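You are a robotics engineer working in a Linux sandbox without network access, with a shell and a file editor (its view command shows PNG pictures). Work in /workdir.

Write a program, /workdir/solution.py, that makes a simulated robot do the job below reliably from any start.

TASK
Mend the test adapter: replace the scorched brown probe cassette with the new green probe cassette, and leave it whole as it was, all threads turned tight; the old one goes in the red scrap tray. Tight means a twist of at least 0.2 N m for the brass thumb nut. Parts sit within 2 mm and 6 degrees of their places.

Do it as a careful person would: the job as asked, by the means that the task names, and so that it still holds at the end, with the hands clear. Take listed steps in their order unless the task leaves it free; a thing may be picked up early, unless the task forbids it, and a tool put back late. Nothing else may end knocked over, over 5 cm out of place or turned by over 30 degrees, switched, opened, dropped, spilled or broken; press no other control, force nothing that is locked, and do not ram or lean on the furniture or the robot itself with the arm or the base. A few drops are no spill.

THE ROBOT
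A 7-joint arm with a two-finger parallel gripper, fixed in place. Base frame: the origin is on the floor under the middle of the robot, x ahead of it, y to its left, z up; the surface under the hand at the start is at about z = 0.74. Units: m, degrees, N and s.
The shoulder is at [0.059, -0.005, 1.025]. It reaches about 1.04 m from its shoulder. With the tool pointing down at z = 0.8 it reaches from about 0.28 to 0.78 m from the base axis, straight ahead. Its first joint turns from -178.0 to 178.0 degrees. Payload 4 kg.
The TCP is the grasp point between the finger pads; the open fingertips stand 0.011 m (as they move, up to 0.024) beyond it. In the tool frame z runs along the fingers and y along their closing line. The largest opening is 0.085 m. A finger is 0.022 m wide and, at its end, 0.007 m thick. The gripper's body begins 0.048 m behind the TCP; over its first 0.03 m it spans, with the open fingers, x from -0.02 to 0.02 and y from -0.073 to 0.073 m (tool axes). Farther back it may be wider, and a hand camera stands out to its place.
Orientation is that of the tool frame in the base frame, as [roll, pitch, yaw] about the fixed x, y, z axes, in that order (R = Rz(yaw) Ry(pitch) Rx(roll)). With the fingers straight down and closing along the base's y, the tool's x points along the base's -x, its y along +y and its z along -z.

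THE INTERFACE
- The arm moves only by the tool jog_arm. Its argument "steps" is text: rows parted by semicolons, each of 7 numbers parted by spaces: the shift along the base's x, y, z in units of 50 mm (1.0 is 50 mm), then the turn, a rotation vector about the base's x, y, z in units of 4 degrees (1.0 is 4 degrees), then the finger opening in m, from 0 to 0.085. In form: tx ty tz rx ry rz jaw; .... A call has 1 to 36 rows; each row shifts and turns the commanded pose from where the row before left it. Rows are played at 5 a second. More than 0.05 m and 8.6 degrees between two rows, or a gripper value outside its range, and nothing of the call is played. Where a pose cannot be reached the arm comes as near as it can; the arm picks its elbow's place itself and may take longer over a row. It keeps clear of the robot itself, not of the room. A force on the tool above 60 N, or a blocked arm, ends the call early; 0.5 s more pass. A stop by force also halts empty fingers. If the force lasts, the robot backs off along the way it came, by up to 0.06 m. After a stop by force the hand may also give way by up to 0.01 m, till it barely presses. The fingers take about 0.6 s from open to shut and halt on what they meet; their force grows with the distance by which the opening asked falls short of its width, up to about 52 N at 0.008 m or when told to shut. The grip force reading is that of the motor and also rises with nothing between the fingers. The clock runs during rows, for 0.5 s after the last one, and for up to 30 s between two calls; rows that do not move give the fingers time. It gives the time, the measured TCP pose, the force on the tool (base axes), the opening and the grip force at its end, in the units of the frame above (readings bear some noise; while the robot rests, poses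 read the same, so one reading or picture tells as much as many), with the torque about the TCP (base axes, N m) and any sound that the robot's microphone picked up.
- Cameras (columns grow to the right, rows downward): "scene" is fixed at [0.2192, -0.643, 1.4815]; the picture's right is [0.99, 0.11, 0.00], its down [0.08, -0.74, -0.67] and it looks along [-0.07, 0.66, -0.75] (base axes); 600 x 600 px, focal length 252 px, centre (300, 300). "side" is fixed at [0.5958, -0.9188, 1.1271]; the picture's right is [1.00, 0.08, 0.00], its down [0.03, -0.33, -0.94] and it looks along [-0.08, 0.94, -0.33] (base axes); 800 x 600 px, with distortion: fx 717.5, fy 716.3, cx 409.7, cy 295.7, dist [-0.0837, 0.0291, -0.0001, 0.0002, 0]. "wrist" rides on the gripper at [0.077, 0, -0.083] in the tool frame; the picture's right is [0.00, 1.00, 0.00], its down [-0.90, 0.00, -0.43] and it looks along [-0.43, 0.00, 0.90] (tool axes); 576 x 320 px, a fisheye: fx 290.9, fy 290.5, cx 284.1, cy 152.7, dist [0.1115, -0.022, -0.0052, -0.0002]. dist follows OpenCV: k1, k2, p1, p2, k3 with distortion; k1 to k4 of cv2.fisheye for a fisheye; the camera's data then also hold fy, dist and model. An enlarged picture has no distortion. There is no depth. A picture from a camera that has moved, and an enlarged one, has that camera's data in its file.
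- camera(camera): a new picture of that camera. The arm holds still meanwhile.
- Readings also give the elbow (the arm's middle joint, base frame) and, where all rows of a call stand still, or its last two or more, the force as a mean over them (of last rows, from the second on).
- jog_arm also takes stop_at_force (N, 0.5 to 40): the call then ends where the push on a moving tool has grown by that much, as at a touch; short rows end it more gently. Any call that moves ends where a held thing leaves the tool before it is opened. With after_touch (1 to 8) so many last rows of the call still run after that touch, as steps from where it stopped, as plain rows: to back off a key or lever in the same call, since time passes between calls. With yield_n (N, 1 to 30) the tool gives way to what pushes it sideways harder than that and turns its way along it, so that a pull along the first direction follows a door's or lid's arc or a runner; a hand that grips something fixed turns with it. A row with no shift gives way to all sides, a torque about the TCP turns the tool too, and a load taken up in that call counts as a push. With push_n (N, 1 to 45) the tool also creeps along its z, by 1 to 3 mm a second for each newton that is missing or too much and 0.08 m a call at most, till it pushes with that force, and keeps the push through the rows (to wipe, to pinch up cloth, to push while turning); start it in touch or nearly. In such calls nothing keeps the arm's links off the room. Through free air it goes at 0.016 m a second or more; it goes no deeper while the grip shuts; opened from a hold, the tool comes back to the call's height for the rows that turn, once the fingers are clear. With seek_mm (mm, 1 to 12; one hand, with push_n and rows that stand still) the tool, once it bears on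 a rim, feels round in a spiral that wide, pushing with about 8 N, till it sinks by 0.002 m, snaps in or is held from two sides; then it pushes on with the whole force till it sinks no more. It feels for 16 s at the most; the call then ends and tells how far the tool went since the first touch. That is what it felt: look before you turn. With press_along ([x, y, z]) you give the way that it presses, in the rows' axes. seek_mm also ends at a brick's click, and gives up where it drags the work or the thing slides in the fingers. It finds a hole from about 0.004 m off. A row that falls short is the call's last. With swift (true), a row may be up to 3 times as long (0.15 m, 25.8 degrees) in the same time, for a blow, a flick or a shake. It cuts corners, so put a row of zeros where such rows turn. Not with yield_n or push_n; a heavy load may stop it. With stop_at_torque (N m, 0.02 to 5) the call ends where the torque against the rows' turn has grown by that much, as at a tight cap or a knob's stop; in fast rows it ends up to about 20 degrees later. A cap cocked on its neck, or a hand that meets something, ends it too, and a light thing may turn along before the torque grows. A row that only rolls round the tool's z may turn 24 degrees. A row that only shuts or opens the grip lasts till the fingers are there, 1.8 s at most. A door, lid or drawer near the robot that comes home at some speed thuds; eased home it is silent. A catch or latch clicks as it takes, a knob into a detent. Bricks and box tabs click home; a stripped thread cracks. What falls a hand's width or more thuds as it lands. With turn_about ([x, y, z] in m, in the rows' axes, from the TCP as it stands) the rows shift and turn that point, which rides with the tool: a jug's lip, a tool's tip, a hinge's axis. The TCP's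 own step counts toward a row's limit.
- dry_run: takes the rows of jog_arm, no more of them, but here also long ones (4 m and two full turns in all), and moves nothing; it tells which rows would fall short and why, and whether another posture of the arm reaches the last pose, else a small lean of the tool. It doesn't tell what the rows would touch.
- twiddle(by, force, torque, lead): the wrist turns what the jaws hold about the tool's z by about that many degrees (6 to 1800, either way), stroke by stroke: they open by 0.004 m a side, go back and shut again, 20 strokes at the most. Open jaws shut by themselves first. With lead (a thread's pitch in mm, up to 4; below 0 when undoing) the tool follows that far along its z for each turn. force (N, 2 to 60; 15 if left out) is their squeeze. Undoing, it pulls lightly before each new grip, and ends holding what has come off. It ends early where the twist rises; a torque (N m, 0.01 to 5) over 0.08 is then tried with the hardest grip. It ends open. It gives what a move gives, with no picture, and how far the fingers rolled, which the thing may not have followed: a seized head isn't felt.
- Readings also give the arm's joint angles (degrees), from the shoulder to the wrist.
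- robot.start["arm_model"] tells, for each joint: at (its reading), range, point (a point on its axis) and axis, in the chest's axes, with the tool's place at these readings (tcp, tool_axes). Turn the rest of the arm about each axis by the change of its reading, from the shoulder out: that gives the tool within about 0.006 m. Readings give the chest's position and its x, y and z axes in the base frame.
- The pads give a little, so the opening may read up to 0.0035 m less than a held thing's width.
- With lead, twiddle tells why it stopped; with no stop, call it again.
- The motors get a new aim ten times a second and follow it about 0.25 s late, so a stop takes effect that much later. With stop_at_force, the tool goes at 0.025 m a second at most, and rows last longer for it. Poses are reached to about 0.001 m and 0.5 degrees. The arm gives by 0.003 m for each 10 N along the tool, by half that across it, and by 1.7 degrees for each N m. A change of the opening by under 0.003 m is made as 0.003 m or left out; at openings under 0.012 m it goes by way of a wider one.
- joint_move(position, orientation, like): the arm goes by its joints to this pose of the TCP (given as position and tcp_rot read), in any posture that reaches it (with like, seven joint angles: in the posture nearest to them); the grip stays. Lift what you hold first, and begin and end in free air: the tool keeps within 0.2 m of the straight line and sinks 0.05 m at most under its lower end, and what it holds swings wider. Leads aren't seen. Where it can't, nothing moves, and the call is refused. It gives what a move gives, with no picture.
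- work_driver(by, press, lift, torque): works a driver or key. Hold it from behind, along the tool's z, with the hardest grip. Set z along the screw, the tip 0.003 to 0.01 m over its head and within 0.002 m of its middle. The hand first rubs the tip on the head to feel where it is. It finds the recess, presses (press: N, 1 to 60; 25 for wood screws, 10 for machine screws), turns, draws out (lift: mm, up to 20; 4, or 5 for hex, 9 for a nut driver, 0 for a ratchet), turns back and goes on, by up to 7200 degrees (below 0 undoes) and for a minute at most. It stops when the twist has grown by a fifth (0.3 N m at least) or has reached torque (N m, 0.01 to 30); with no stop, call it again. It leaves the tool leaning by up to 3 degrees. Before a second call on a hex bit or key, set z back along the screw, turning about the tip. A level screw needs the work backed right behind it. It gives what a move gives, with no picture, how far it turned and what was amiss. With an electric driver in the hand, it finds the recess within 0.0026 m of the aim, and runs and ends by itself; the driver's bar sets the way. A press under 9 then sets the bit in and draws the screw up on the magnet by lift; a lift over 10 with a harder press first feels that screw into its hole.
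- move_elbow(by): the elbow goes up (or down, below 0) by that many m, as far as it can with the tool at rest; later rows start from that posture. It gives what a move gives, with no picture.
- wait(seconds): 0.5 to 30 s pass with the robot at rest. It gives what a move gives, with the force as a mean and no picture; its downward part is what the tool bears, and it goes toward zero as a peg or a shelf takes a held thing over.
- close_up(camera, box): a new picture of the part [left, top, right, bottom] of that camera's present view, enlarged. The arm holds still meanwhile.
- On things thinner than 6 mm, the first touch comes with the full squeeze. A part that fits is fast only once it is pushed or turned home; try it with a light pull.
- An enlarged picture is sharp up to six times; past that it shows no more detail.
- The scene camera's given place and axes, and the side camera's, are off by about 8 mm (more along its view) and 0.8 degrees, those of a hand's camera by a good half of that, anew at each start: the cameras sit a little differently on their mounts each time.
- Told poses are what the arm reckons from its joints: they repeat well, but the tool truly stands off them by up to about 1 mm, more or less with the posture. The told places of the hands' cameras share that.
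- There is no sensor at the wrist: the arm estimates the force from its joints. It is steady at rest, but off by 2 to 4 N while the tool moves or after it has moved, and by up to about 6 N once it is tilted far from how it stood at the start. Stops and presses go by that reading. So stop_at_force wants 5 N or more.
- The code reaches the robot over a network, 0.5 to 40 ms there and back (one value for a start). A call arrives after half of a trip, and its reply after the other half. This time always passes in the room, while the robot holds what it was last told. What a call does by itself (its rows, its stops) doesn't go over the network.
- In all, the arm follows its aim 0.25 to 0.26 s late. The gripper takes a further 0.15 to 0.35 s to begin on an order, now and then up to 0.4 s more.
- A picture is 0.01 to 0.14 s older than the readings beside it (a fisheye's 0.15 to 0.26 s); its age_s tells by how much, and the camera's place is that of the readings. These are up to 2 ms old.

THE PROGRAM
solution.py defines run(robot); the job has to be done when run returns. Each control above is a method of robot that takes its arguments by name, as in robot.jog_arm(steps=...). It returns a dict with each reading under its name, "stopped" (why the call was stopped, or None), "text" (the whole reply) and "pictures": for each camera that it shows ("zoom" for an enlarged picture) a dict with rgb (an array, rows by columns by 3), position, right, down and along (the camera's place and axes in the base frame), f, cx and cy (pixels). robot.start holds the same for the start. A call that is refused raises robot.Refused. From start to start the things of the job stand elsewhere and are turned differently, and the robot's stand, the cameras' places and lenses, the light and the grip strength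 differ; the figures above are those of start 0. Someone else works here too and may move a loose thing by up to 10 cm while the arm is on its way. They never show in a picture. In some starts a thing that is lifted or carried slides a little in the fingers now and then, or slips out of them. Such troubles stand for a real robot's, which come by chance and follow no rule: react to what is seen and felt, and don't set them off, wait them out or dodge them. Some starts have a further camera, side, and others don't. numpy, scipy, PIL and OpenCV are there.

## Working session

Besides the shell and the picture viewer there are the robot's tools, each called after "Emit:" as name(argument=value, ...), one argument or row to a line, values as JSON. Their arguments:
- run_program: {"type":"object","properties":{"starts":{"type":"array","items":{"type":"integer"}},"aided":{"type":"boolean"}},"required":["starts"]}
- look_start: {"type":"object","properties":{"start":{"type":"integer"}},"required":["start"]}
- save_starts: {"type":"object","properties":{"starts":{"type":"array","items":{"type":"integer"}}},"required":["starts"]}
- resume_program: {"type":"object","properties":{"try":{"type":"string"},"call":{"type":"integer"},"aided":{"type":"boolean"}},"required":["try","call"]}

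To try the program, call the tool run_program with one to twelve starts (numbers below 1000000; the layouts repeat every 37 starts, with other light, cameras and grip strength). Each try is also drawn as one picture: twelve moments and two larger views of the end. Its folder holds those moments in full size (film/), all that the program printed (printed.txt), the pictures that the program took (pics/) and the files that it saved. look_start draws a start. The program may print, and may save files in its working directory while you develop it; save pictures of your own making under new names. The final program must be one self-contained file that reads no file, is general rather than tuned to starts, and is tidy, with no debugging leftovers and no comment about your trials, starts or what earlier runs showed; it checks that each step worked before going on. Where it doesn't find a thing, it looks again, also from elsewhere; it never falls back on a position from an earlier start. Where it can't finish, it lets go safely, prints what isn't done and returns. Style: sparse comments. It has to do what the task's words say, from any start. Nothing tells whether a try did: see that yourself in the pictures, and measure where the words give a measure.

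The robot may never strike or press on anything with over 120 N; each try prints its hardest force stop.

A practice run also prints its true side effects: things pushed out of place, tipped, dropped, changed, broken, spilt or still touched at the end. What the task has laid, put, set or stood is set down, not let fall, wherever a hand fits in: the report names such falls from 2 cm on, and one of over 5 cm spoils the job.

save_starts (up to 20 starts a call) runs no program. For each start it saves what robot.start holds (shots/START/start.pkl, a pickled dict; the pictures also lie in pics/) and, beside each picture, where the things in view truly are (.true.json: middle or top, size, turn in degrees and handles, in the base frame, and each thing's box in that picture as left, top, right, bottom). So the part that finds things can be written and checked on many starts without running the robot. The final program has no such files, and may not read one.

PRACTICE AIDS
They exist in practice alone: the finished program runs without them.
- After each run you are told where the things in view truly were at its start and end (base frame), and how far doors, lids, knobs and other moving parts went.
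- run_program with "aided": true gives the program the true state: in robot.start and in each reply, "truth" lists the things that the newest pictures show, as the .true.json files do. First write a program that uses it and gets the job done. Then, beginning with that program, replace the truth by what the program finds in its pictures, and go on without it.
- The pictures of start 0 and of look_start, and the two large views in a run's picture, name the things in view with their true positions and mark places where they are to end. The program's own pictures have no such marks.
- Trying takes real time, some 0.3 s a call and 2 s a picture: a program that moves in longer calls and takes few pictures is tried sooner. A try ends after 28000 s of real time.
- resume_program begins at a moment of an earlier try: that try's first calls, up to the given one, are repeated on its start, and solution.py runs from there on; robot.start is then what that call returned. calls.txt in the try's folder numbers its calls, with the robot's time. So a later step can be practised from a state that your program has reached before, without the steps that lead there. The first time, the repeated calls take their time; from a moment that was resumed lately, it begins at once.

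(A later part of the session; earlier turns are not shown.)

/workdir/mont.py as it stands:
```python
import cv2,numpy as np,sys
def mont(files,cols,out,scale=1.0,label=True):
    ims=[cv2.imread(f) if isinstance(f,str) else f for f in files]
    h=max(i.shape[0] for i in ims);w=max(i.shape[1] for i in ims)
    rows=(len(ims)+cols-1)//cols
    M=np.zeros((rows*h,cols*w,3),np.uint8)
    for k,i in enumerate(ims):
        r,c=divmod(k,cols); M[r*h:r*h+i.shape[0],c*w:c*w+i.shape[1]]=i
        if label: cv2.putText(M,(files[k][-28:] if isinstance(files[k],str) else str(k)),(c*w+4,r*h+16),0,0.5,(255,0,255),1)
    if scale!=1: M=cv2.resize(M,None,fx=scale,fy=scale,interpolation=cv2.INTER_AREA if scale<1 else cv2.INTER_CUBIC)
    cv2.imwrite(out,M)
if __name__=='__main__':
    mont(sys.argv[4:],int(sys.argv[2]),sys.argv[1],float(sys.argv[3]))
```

View /workdir/tmp/a.png

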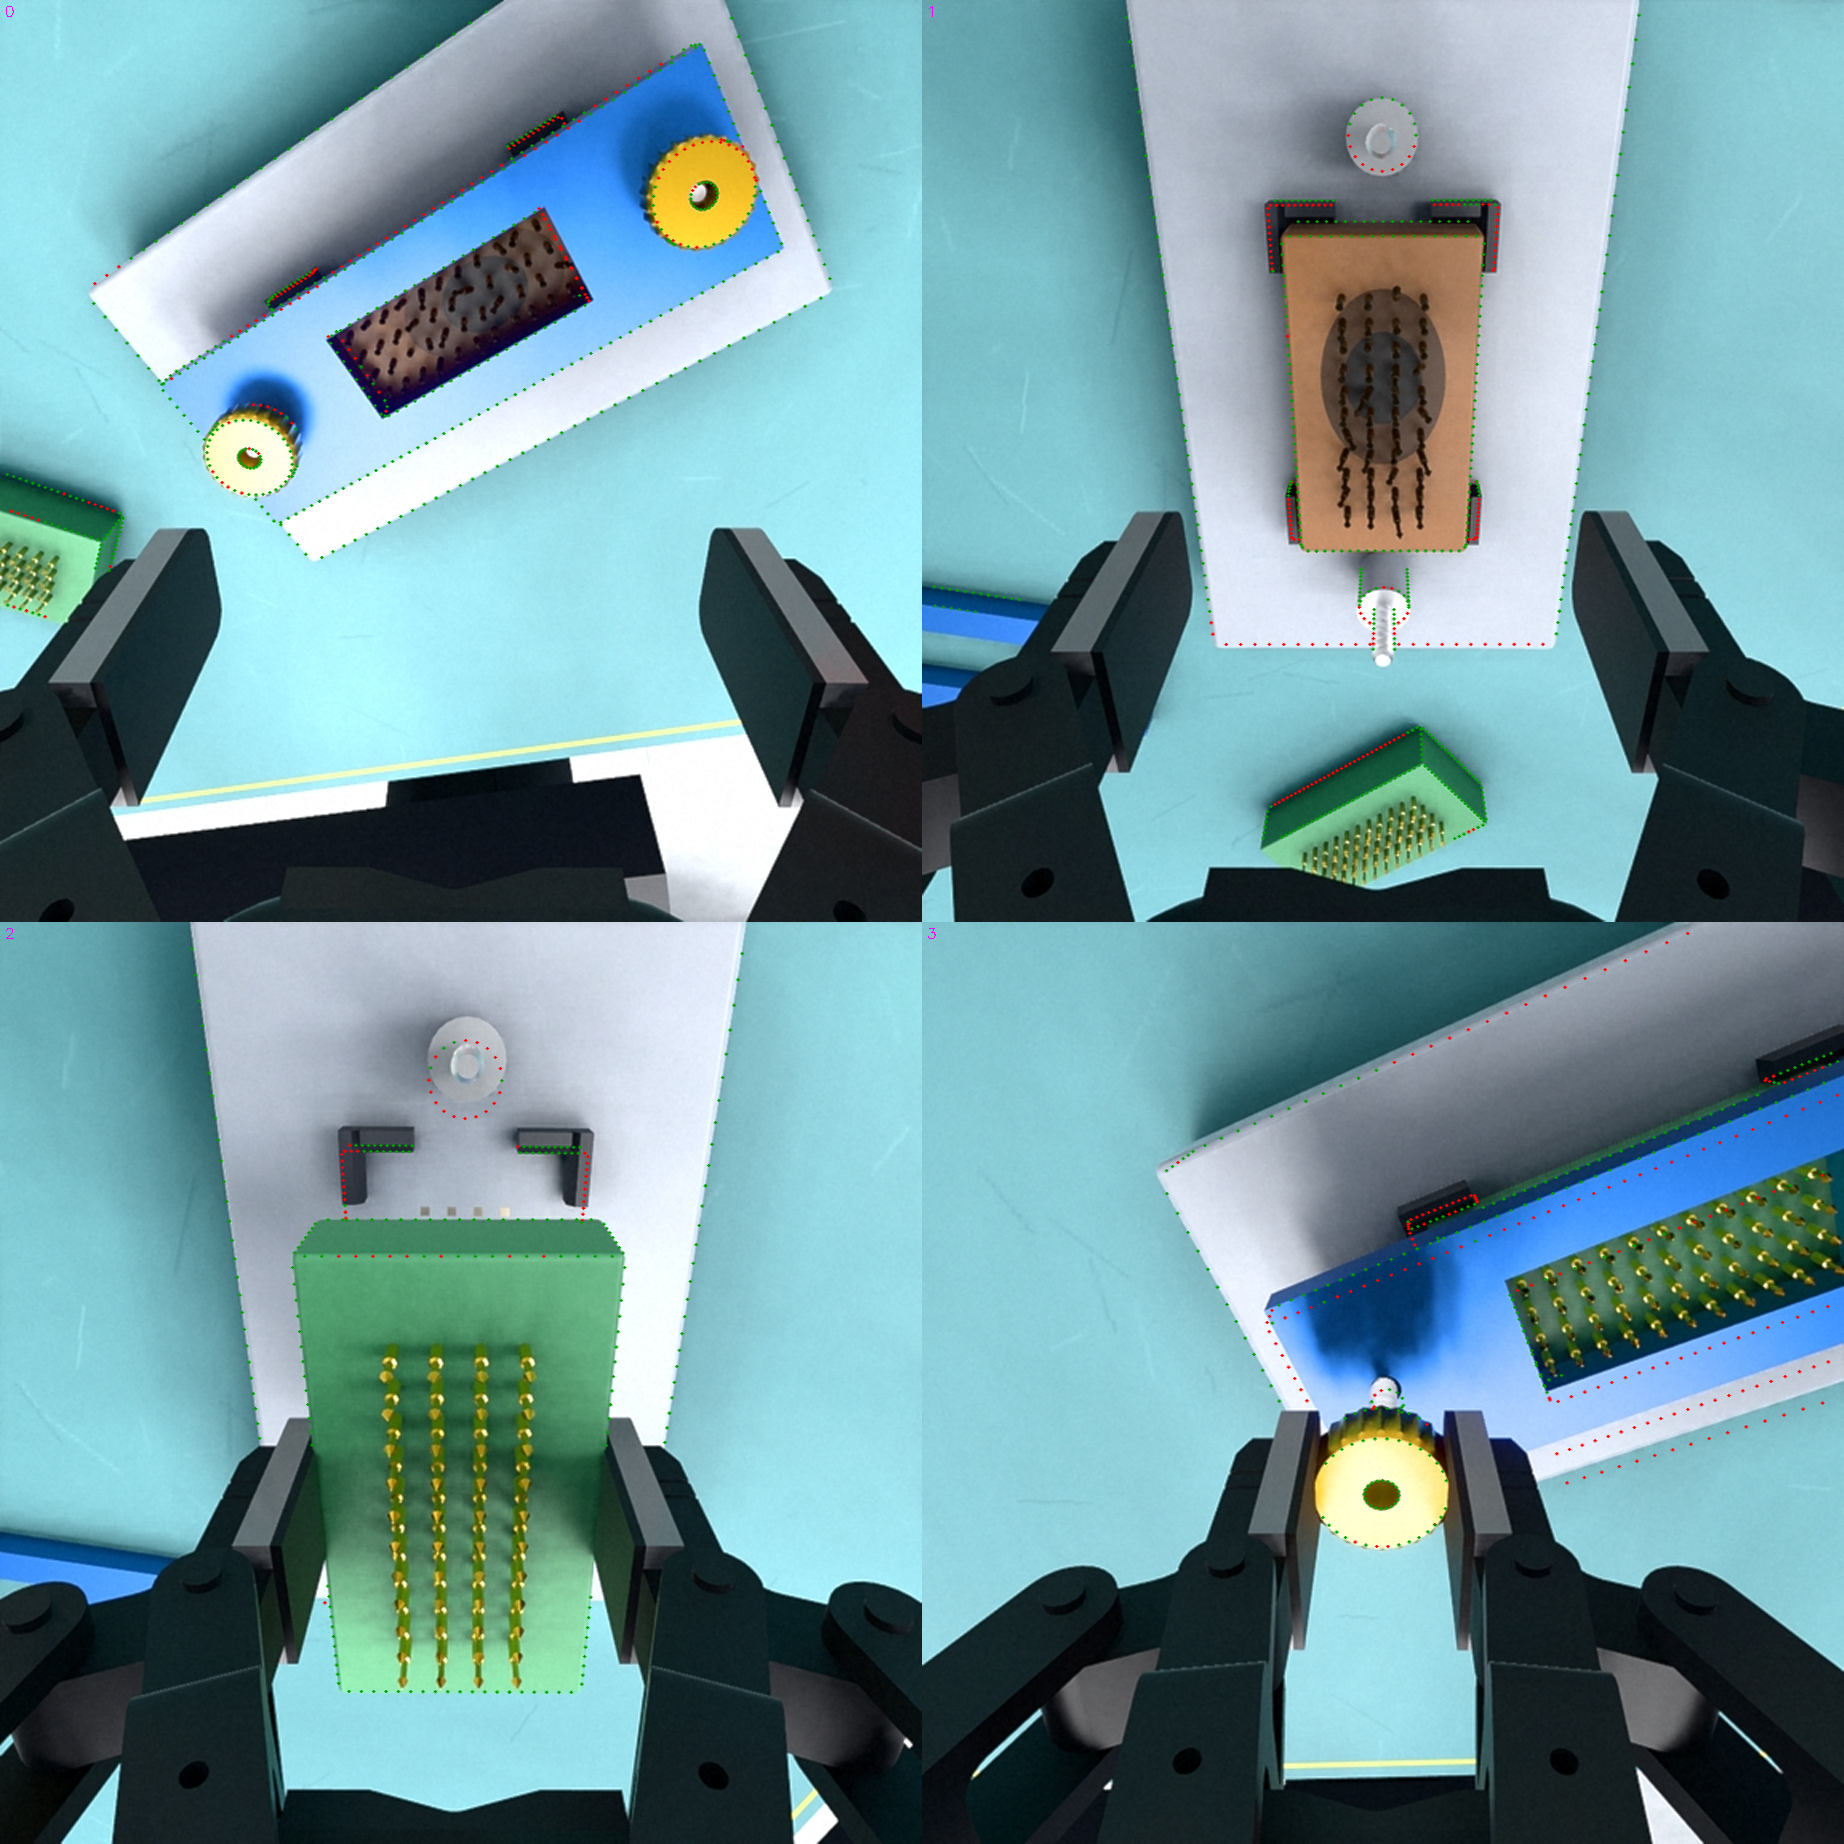

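```bash
cd /workdir; ls -la; ls src runs; wc -l src/*; cat src/1_head.py src/2_shapes.py
```

```text
total 68
drwxr-xr-x  8 agent agent 4096 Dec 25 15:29 .
drwxr-xr-x 22 root  root  4096 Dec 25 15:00 ..
-rw-r--r--  1 agent agent 1952 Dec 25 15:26 colstat.py
-rw-r--r--  1 agent agent 1309 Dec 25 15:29 dev.py
-rw-r--r--  1 agent agent  106 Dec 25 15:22 lg.sh
-rw-r--r--  1 agent agent  746 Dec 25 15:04 mont.py
drwxr-xr-x  2 agent agent 4096 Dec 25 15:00 pics
drwxr-xr-x  9 agent agent 4096 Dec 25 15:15 runs
drwxr-xr-x 39 agent agent 4096 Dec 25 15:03 shots
-rw-r--r--  1 agent agent  409 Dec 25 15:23 showshots.py
-rw-r--r--  1 agent agent 7998 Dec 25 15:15 solution.py
drwxr-xr-x  2 agent agent 4096 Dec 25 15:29 src
drwxr-xr-x  3 agent agent 4096 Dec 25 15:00 start0
-rw-r--r--  1 agent agent  849 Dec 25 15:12 summ.py
-rw-r--r--  1 agent agent 1859 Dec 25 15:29 t1.py
drwxr-xr-x  2 agent agent 4096 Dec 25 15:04 tmp
runs:
003_start2
004_start0
005_start0
006_start1
006_start14
007_start0
007_start32

src:
1_head.py
2_shapes.py
3_view.py
   85 src/1_head.py
  166 src/2_shapes.py
  174 src/3_view.py
  425 total
"""Replace the probe cassette of the test adapter."""
import itertools

import cv2
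import numpy as np
from scipy import ndimage
from scipy.spatial.transform import Rotation

TABLE = 0.74
X, Y, Z = np.eye(3)

# Heights over the adapter's foot, and the studs' distance from its middle.
DECK, FRAME_SEAT, NUT_SEAT, STUD_TIP, STUD_X = 0.034, 0.054, 0.064, 0.075, 0.066


# ---------------------------------------------------------------- poses

def turn(vector):
    return Rotation.from_rotvec(vector, degrees=True).as_matrix()


def rotvec(R):
    return Rotation.from_matrix(R).as_rotvec(degrees=True)


def pose(p=(0, 0, 0), R=None):
    T = np.eye(4)
    T[:3, 3] = p
    if R is not None:
        T[:3, :3] = R
    return T


def apply(T, points):
    return np.asarray(points) @ T[:3, :3].T + T[:3, 3]


def shifted(T, by):
    return pose(T[:3, 3] + by, T[:3, :3])


def nudged(T, d):
    return pose(T[:3, 3] + d[:3], turn(d[3:6]) @ T[:3, :3])


def swung(T, vector, about):
    R = turn(vector)
    return pose(about + R @ (T[:3, 3] - about), R @ T[:3, :3])


def inv(T):
    return np.linalg.inv(T)


def unit(v):
    return v / (np.linalg.norm(v, axis=-1, keepdims=True) + 1e-12)


def wrap(angle, period=360):
    return (angle + period / 2) % period - period / 2


def heading(angle):
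    return turn(angle * Z) @ X


def yaw_of(T):
    return np.degrees(np.arctan2(T[1, 0], T[0, 0]))


def tilt_of(T):
    return np.degrees(np.arccos(np.clip(T[2, 2], -1, 1)))


def flat(p, yaw):
    return pose(p, turn(yaw * Z))


def at(p, z):
    return np.array([p[0], p[1], z])


def apart(A, B):
    return np.linalg.norm(A[:3, 3] - B[:3, 3])


# ---------------------------------------------------------------- shapes

class Shape:
    """Solids that hide and obstruct, edges to fit, and spots that show the colour."""

    def __init__(self, colour=None, size=None):
        self.colour, self.size = colour, size
        self.solids, self.edges, self.spots = [], np.zeros((0, 10)), np.zeros((0, 3))

    def edge(self, points, tangents, outward=(0, 0, 0), radius=0.0):
        n = len(points)
        rows = np.c_[points, np.broadcast_to(tangents, (n, 3)), np.tile(outward, (n, 1)), np.full(n, radius)]
        self.edges = np.r_[self.edges, rows]

    def line(self, a, b, outward=(0, 0, 0), radius=0.0, step=0.003):
        a, b = np.array(a), np.array(b)
        n = max(2, round(np.linalg.norm(b - a) / step))
        self.edge(a + np.outer((np.arange(n) + 0.5) / n, b - a), unit(b - a), outward, radius)

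    def ring(self, x, z, radius, n):
        a = np.arange(n) * 2 * np.pi / n
        self.edge(np.c_[x + radius * np.cos(a), radius * np.sin(a), np.full(n, z)],
                  np.c_[-np.sin(a), np.cos(a), np.zeros(n)])

    def block(self, lo, hi, fillet=0.0):
        lo, hi = np.minimum(lo, hi), np.maximum(lo, hi)
        self.solids.append((False, (lo + hi) / 2, (hi - lo) / 2, 0.0003 + 0.35 * fillet))

    def outline(self, lo, hi, fillet=0.0, step=0.003):
        lo, hi = np.minimum(lo, hi), np.maximum(lo, hi)
        middle, half = (lo + hi) / 2, (hi - lo) / 2 - fillet
        for a, b, c in ((X, Y, Z), (Y, Z, X), (Z, X, Y)):
            for s, t in itertools.product((-1, 1), repeat=2):
                side = s * b + t * c
                self.line(middle + half * (side - a), middle + half * (side + a), unit(side), fillet, step)

    def box(self, lo, hi, fillet=0.0, step=0.003):
        self.block(lo, hi, fillet)
        self.outline(lo, hi, fillet, step)

    def post(self, x, z0, z1, radius):
        self.solids.append((True, np.array([x, 0, (z0 + z1) / 2]), np.array([radius, radius, (z1 - z0) / 2]), 0.0003))
        self.line((x, 0, z0), (x, 0, z1), radius=radius, step=0.002)
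        self.line((x, 0, z1), (x, 0, z0), radius=radius, step=0.002)

    def paint(self, xs, ys, zs):
        self.spots = np.r_[self.spots, list(itertools.product(xs, ys, zs))]

    def hides(self, T, eye, points):
        local = inv(T)
        start = apply(local, eye)
        ray = apply(local, points) - start + 1e-12
        hidden = np.zeros(len(points), bool)
        for is_round, middle, half, slack in self.solids:
            o, h = start - middle, half - slack
            ends = np.array([(-h - o) / ray, (h - o) / ray])
            enter, leave = ends.min(0).max(1), ends.max(0).min(1)
            if is_round:
                a, b = (ray[:, :2] ** 2).sum(1), ray[:, :2] @ o[:2]
                root = np.sqrt(np.maximum(b * b - a * (o[:2] @ o[:2] - h[0] ** 2), 0))
                enter, leave = np.maximum(enter, (-b - root) / a), np.minimum(leave, (-b + root) / a)
            hidden |= (enter < leave) & (enter < 1) & (leave > 0)
        return hidden

    def distance(self, T, points):
        local = apply(inv(T), points)
        nearest = np.full(len(local), np.inf)
        for is_round, middle, half, _ in self.solids:
            out = np.abs(local - middle) - half
            if is_round:
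                out = np.c_[np.hypot(*(local - middle).T[:2]) - half[0], out[:, 2]]
            nearest = np.minimum(nearest, np.linalg.norm(np.maximum(out, 0), axis=1) + np.minimum(out.max(1), 0))
        return nearest


def frame_shape(wx=0.033, wy=0.014, hole=0.0035):
    s = Shape('blue', (0.164, 0.054, 0.010))
    s.outline((-0.082, -0.027, 0), (0.082, 0.027, 0.010))
    s.outline((-wx, -wy, 0), (wx, wy, 0.010))
    for k in (-1, 1):
        s.block((-0.082, k * wy, 0), (0.082, k * 0.027, 0.010))
        s.block((k * wx, -0.027, 0), (k * 0.082, 0.027, 0.010))
        s.ring(k * STUD_X, 0.010, hole, 12)
    s.paint(np.linspace(-0.076, 0.076, 14), (-0.021, 0.021), (0.010,))
    s.paint((-0.045, 0.045), (-0.008, 0, 0.008), (0.010,))
    return s


def cassette_shape(colour, fillet=0.0008):
    s = Shape(colour, (0.090, 0.048, 0.020))
    s.box((-0.045, -0.024, 0), (0.045, 0.024, 0.020), fillet, 0.0025)
    s.block((-0.029, -0.011, 0.019), (0.029, 0.011, 0.031))
    s.paint(np.linspace(-0.040, 0.040, 9), (-0.020, 0.020), (0.020,))
    s.paint((-0.040, 0.040), (-0.01, 0, 0.01), (0.020,))
    return s


def nut_shape(head=0.0123, face=0.0115, collar=0.007, bore=0.003, chamfer=0.001):
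    s = Shape('brass', (0.025, 0.025, 0.016))
    s.post(0, 0.006 + chamfer, 0.016 - chamfer, head)
    s.post(0, 0, 0.007, collar)
    s.solids.append((True, np.array([0, 0, 0.011]), np.array([face, face, 0.005]), 0.0002))
    for z, radius, n in ((0.016, face, 36), (0.006, face, 36), (0.016, bore, 20), (0, bore, 20), (0, collar, 28)):
        s.ring(0, z, radius, n)
    s.paint((-0.006, 0, 0.006), (-0.006, 0.006), (0.006, 0.016))
    s.paint((-0.005, 0.005), (0,), (0,))
    s.paint((-0.0123, 0.0123), (0,), (0.009, 0.013))
    s.paint((0,), (-0.0123, 0.0123), (0.009, 0.013))
    return s


def adapter_shape(hx=0.100, hy=0.060, fillet=0.002, bx=0.0495, by=0.0285, lx=0.033, ly=0.012, wall=0.004, bh=0.008, spacer=0.0075):
    s = Shape('grey', (0.200, 0.120, DECK))
    s.box((-hx, -hy, 0), (hx, hy, DECK), fillet, 0.005)
    for i in (-1, 1):
        s.post(i * STUD_X, DECK, FRAME_SEAT, spacer)
        s.ring(i * STUD_X, FRAME_SEAT, spacer, 20)
        s.post(i * STUD_X, FRAME_SEAT, STUD_TIP - 0.002, 0.003)
        for j in (-1, 1):
            corner = (i * bx, j * by, DECK + bh)
            s.block((i * lx, j * (by - wall), DECK), corner)
            s.block((i * (bx - wall), j * ly, DECK), corner)
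            for z in (DECK, DECK + bh):
                s.line((i * lx, j * by, z), (i * bx, j * by, z), step=0.0015)
                s.line((i * bx, j * ly, z), (i * bx, j * by, z), step=0.0015)
            for x, y in ((lx, by), (bx, by), (bx, ly)):
                s.line((i * x, j * y, DECK), (i * x, j * y, DECK + bh), step=0.002)
    s.paint(np.linspace(-0.09, 0.09, 10), (-0.052, -0.04, 0.04, 0.052), (DECK,))
    return s


def tray_shape():
    s = Shape('red', (0.150, 0.110, 0.030))
    s.block((-0.075, -0.055, 0), (0.075, 0.055, 0.004))
    for k in (-1, 1):
        s.block((-0.075, k * 0.051, 0), (0.075, k * 0.055, 0.030))
        s.block((k * 0.071, -0.055, 0), (k * 0.075, 0.055, 0.030))
        for z in (0, 0.030):
            s.line((-0.068, k * 0.055, z), (0.068, k * 0.055, z), step=0.004)
            s.line((k * 0.075, -0.048, z), (k * 0.075, 0.048, z), step=0.004)
    s.paint(np.linspace(-0.06, 0.06, 7), np.linspace(-0.04, 0.04, 5), (0.004,))
    return s


def fingertip(opening):
    """How far the fingertips stand beyond the TCP; they swing on links."""
    return 0.0105 + np.sqrt(0.05715 ** 2 - (opening / 2 - 0.0049) ** 2) - 0.043


def hand_shape(opening, margin=0.0):
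    s, y, tip, m = Shape(), opening / 2, fingertip(opening), margin
    for k in (-1, 1):
        s.block((-0.011 - m, k * (y - m), tip - 0.040), (0.011 + m, k * (y + 0.007 + m), tip + m))
        s.block((-0.011 - m, k * y, tip - 0.045), (0.011 + m, k * (y + 0.014 + m), tip - 0.012))
        s.block((-0.019 - m, k * (y + 0.001), tip - 0.070), (0.019 + m, k * (y + 0.031 + m), tip - 0.038))
    s.block((-0.020, -y - 0.031, -0.100), (0.020, y + 0.031, -0.050))
    s.block((-0.038, -0.045, -0.200), (0.038, 0.045, -0.065))
    return s


SHAPES = {'adapter': adapter_shape(), 'frame': frame_shape(), 'old': cassette_shape('brown'),
          'new': cassette_shape('green'), 'nut1': nut_shape(), 'nut2': nut_shape(), 'tray': tray_shape()}
SEATS = {'old': pose(DECK * Z), 'new': pose(DECK * Z), 'frame': pose(FRAME_SEAT * Z),
         'nut1': pose((STUD_X, 0, NUT_SEAT)), 'nut2': pose((-STUD_X, 0, NUT_SEAT))}
```

```bash
cd /workdir; cat src/3_view.py; cat dev.py; cat t1.py
```

```text
# ---------------------------------------------------------------- pictures

# Hue from, hue to, least saturation, most saturation, least brightness.
COLOURS = {'table': (166, 201, 0.16, 1, 0.15), 'blue': (204, 240, 0.33, 1, 0.12), 'green': (95, 162, 0.2, 1, 0.12),
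           'brass': (38, 80, 0.12, 1, 0.25), 'brown': (13, 38, 0.3, 1, 0.1), 'red': (-20, 13, 0.45, 1, 0.2),
           'grey': (-60, 300, 0, 0.33, 0.25)}


class View:
    """A picture with its camera; mount corrects the camera's told place."""

    def __init__(self, picture, mount=np.zeros(6), hand=None):
        self.picture, self.mount, self.hand = picture, mount, hand
        u, _, vt = np.linalg.svd(np.array([picture[k] for k in ('right', 'down', 'along')], float).T)
        self.told = pose(picture['position'], u @ vt)
        self.focal = np.array([picture['f'], picture.get('fy', picture['f'])])
        self.centre = np.array([picture['cx'], picture['cy']])
        self.size = np.array(picture['rgb'].shape[1::-1])
        rgb = cv2.GaussianBlur(np.asarray(picture['rgb'], np.float32), (0, 0), 0.7)
        self.tones = np.log(rgb + 40)
        self.hsv = cv2.cvtColor(rgb / 255, cv2.COLOR_RGB2HSV)
        self.masks = {}

    @property
    def camera(self):
        return self.told @ nudged(np.eye(4), self.mount)

    @property
    def eye(self):
        return self.camera[:3, 3]

    def spread(self, angle):
        """A ray's distance from the picture's centre, in focal lengths."""
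        k = self.picture.get('dist')
        if self.picture.get('model') == 'fisheye':
            return angle * (1 + sum(c * angle ** (2 * i + 2) for i, c in enumerate(k[:4])))
        r = np.tan(angle)
        return r if k is None else r * (1 + k[0] * r ** 2 + k[1] * r ** 4)

    def project(self, points):
        q = apply(inv(self.camera), np.atleast_2d(points))
        angle = np.minimum(np.arctan2(np.hypot(q[:, 0], q[:, 1]), q[:, 2]), 1.35)
        return unit(q[:, :2]) * self.spread(angle)[:, None] * self.focal + self.centre

    def ground(self, pixels, z):
        xy = (np.atleast_2d(pixels) - self.centre) / self.focal
        angles = np.linspace(0, 1.3, 1000)
        angle = np.interp(np.hypot(*xy.T), self.spread(angles), angles)
        rays = np.c_[unit(xy) * np.sin(angle)[:, None], np.cos(angle)] @ self.camera[:3, :3].T
        return self.eye + rays * ((z - self.eye[2]) / np.minimum(rays[:, 2:], -0.02))

    def mask(self, colour):
        if colour not in self.masks:
            h0, h1, s0, s1, v0 = COLOURS[colour]
            h, s, v = wrap(self.hsv[..., 0] - 120) + 120, self.hsv[..., 1], self.hsv[..., 2]
            self.masks[colour] = (h >= h0) & (h <= h1) & (s >= s0) & (s <= s1) & (v >= v0)
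        return self.masks[colour]

    def sees(self, points, things=()):
        uv = self.project(points)
        seen = ((uv > 3) & (uv < self.size - 4)).all(1)
        for shape, T in [*things, *([self.hand] if self.hand else [])]:
            seen[seen] = ~shape.hides(T, self.eye, points[seen])
        return seen

    def shows(self, colour, points):
        u, v = np.clip(np.round(self.project(points)).astype(int), 0, self.size - 1).T
        return self.mask(colour)[v, u]


class Edges:
    """The visible edges of a shape, with the picture's contrast across each of them."""
    STEP = 0.5

    def __init__(self, view, shape, T, others, span):
        p, t, out, radius = np.split(shape.edges, [3, 6, 9], axis=1)
        ray = unit(p - apply(inv(T), view.eye))
        across = np.cross(t, ray)
        side = unit(across)
        facing = (side * out).sum(1, keepdims=True)
        rim = (np.abs(facing) > 0.707) | ~out.any(1, keepdims=True)
        p = p + radius * np.where(rim, np.where(facing < 0, -side, side), out)
        keep = (rim | (radius < 0.001))[:, 0] & (np.linalg.norm(across, axis=1) > 0.25)
        keep[keep] = view.sees(apply(T, p[keep]), [(shape, T), *others])
        self.view, self.points, self.count = view, p[keep], int(keep.sum())
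        if not self.count:
            return
        self.uv = view.project(apply(T, self.points))
        along = unit(view.project(apply(T, self.points + 1e-4 * t[keep])) - self.uv)
        self.normal = along[:, ::-1] * [1, -1]
        self.offsets = np.arange(-span - 1, span + 1.01, self.STEP)
        grid = self.uv[:, None] + self.offsets[:, None] * self.normal[:, None]
        profile = sum(cv2.remap(view.tones, (grid + k * along[:, None]).astype(np.float32), None, cv2.INTER_LINEAR,
                                borderMode=cv2.BORDER_REPLICATE) for k in (-1.5, 0, 1.5)) / 3
        self.contrast = np.linalg.norm(ndimage.gaussian_filter1d(profile, 1.3, axis=1, order=1), axis=2) / self.STEP

    def displacement(self, T):
        return ((self.view.project(apply(T, self.points)) - self.uv) * self.normal).sum(1)

    def peaks(self):
        c = self.contrast
        crest = (c[:, 1:-1] >= c[:, :-2]) & (c[:, 1:-1] > c[:, 2:])
        crest &= c[:, 1:-1] > 0.25 * ndimage.maximum_filter1d(c, 13, axis=1)[:, 1:-1]
        return np.pad(crest * np.clip((c[:, 1:-1] - 0.012) / 0.04, 0, 1), ((0, 0), (1, 1)))

    def match(self, span):
        """The offset of the picture's edge from each modelled one, and its weight."""
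        peaks, rows = self.peaks(), np.arange(self.count)
        merit = peaks * np.sqrt(self.contrast) * np.exp(-0.5 * (self.offsets / (0.6 * span)) ** 2)
        i = np.clip(merit.argmax(1), 1, len(self.offsets) - 2)
        a, b, c = (self.contrast[rows, i + k] for k in (-1, 0, 1))
        fine = np.clip(0.5 * (a - c) / np.minimum(a - 2 * b + c, -1e-9), -1, 1)
        return self.offsets[i] + fine * self.STEP, peaks[rows, i]


STEPS = np.array([1e-4] * 3 + [0.05] * 3)


def solve(residual, steps, slack, sofar, weight, scale):
    """One robust least-squares step; slack is how far each unknown is expected to stray."""
    r0 = residual(np.zeros(len(steps)))
    J = np.array([(residual(d) - r0) / d.sum() for d in np.diag(steps)]).T
    x = np.zeros(len(steps))
    for k in (2, 1.5, 1, 1):
        w = 0.5 * weight / (1 + ((r0 + J @ x) / (k * scale)) ** 2) ** 2
        x = np.linalg.solve(J.T @ (J * w[:, None]) + np.diag(slack ** -2.0), -J.T @ (w * r0) - sofar / slack ** 2)
    return x


def slide(view, shape, T, others, reach, twist):
    """The level shift and turn that lays most modelled edges on edges of the picture."""
    per_m = view.focal[0] / np.linalg.norm(T[:3, 3] - view.eye)
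    span = min(60, int(per_m * (1.4 * reach + np.radians(twist) * shape.size[0] / 2)) + 3)
    e = Edges(view, shape, T, others, span)
    if e.count < 10:
        return T
    grain = max(reach / 8, 1 / per_m)
    near = ndimage.gaussian_filter1d(e.peaks(), 1.2 * grain * per_m, axis=1)
    axes = [0, 1, 5]
    J = np.array([e.displacement(nudged(T, np.diag(STEPS)[i])) / STEPS[i] for i in axes])
    shifts = np.arange(-round(reach / grain), round(reach / grain) + 1) * grain
    turns = np.linspace(-twist, twist, 1 + 2 * int(np.ceil(np.radians(twist) * shape.size[0] / 2 / grain)))
    trials = np.array(np.meshgrid(shifts, shifts, turns)).reshape(3, -1).T
    index = np.clip(np.round((trials @ J - e.offsets[0]) / e.STEP).astype(int), 0, len(e.offsets) - 1)
    d = np.zeros(6)
    d[axes] = trials[near[np.arange(e.count), index].sum(1).argmax()]
    return nudged(T, d)


def fit(views, shape, T, others, slack, spans=(5, 4, 3, 2)):
    """Refines a pose on the pictures' edges."""
    sofar = np.zeros(6)
    for span in spans:
        sets = [e for e in (Edges(v, shape, T, others, span) for v in views) if e.count]
        if not sets:
            break
        offset, weight = np.concatenate([e.match(span) for e in sets], axis=1)
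        d = solve(lambda d: np.concatenate([e.displacement(nudged(T, d)) for e in sets]) - offset,
                  STEPS, slack, sofar, weight, 0.4 * span)
        T, sofar = nudged(T, d), sofar + d
    return T


def agreement(view, shape, T, others):
    """The shares of edges and of coloured spots that the picture bears out, and of edges in view."""
    e = Edges(view, shape, T, others, 2)
    spots = apply(T, shape.spots)
    spots = spots[view.sees(spots, [(shape, T), *others])]
    if e.count < 15 or len(spots) < 2:
        return 0.0, 0.0, 0.0
    offset, weight = e.match(2)
    return np.mean((np.abs(offset) < 1.3) & (weight > 0.2)), view.shows(shape.colour, spots).mean(), e.count

import glob,pickle,cv2,numpy as np
src=''.join(open(f).read() for f in sorted(glob.glob('/workdir/src/*.py')))
exec(compile(src,'core','exec'))
from mont import mont
np.set_printoptions(precision=4,suppress=True,linewidth=200)
def draw(view,things,extra=(),scale=1):
    im=view.picture['rgb'][:,:,::-1].copy()
    if scale!=1: im=cv2.resize(im,None,fx=scale,fy=scale,interpolation=cv2.INTER_CUBIC)
    for i,(sh,T) in enumerate(things):
        e=Edges(view,sh,T,[t for j,t in enumerate(things) if j!=i]+list(extra),2)
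        if not e.count: continue
        o,w=e.match(2)
        for p,oo,ww in zip(e.uv,o,w):
            cv2.circle(im,tuple(np.round(((p+0.5)*scale-0.5)*16).astype(int)),16,(0,160,0) if abs(oo)<1.3 and ww>0.2 else (0,0,255),-1,cv2.LINE_AA,4)
    return im
NAMES={'grey test adapter':'adapter','green probe cassette':'new','blue clamping frame':'frame','scorched brown probe cassette':'old','red scrap tray':'tray'}
def tposes(truth):
    out={}
    for n,v in truth.items():
        v=[t for t in v if 'centre' in t]
        for k,t in enumerate(v):
            name=NAMES.get(n,'nut%d'%(k+1) if 'nut' in n else None)
            if name: out[name]=flat(at(t['centre'],t['foot_top_z'][0]),t['yaw'])
    if 'adapter' in out: out['adapter']=out['adapter']@pose((0,0.001,0))
    return out
from dev import *
import sys,time
S=pickle.load(open(sys.argv[1]+'/shots.pkl','rb'))
V=[View(s['pic'],np.zeros(6),(hand_shape(s['w'],0.0015),pose(s['p'],s['R']))) for s in S]
# calibrate on frame
def calibrate(views,T,show=True):
    mount=np.zeros(6); fr=SHAPES['frame']
    nuts=lambda T:[(SHAPES[n],T@inv(SEATS['frame'])@SEATS[n]) for n in('nut1','nut2')]
    own=[]
    for v in views:
        A=slide(v,fr,T,nuts(T),0.008,3); A=fit([v],fr,A,nuts(A),np.array([.01,.01,.01,1,1,5]),(8,6,4,3,2)); own.append(A)
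        print(A[:3,3],rotvec(A[:3,:3]),agreement(v,fr,A,nuts(A)))
    sets=[Edges(v,fr,A,nuts(A),2) for v,A in zip(views,own)]
    off,w=np.concatenate([e.match(2) for e in sets],axis=1)
    sofar=np.zeros(12)
    for sc in (30,10,3,1,1):
        def res(d):
            for v in views: v.mount=mount+d[6:]
            return np.concatenate([e.displacement(nudged(T,d)) for e in sets])-off
        d=solve(res,np.r_[STEPS,STEPS],np.array([.02,.02,1e-5,.01,.01,10,.005,.005,.005,.6,.6,.6]),sofar,w,sc)
        T=nudged(T,d); mount=mount+d[6:]; sofar+=d
    r=res(np.zeros(12)); print('mount',mount,'T',T[:3,3],yaw_of(T),'rms',np.median(abs(r[w>.5])))
    return mount,T
P=tposes(S[2]['truth'])
t=time.time()
mount,T=calibrate(V[:3],P['frame']); print(time.time()-t)
for v in V: v.mount=mount
pickle.dump(mount,open(sys.argv[1]+'/mount.pkl','wb'))
ims=[]
for i in map(int,sys.argv[2:]):
    P=tposes(S[i]['truth']); v=V[i]; th=[]
    for n,T in P.items():
        oth=[(SHAPES[m],P[m]) for m in P if m!=n]
        if Edges(v,SHAPES[n],T,oth,2).count<20: continue
        A=fit([v],SHAPES[n],T,oth,np.array([.01,.01,.0005,.2,.2,5])); P[n]=A
        print(i,S[i]['tag'],n,(A[:3,3]-T[:3,3])*1000,rotvec(A[:3,:3]@T[:3,:3].T),np.array(agreement(v,SHAPES[n],A,oth)))
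    ims.append(draw(v,[(SHAPES[m],P[m]) for m in P],scale=1.6))
mont(ims,2,'tmp/a.png')
```

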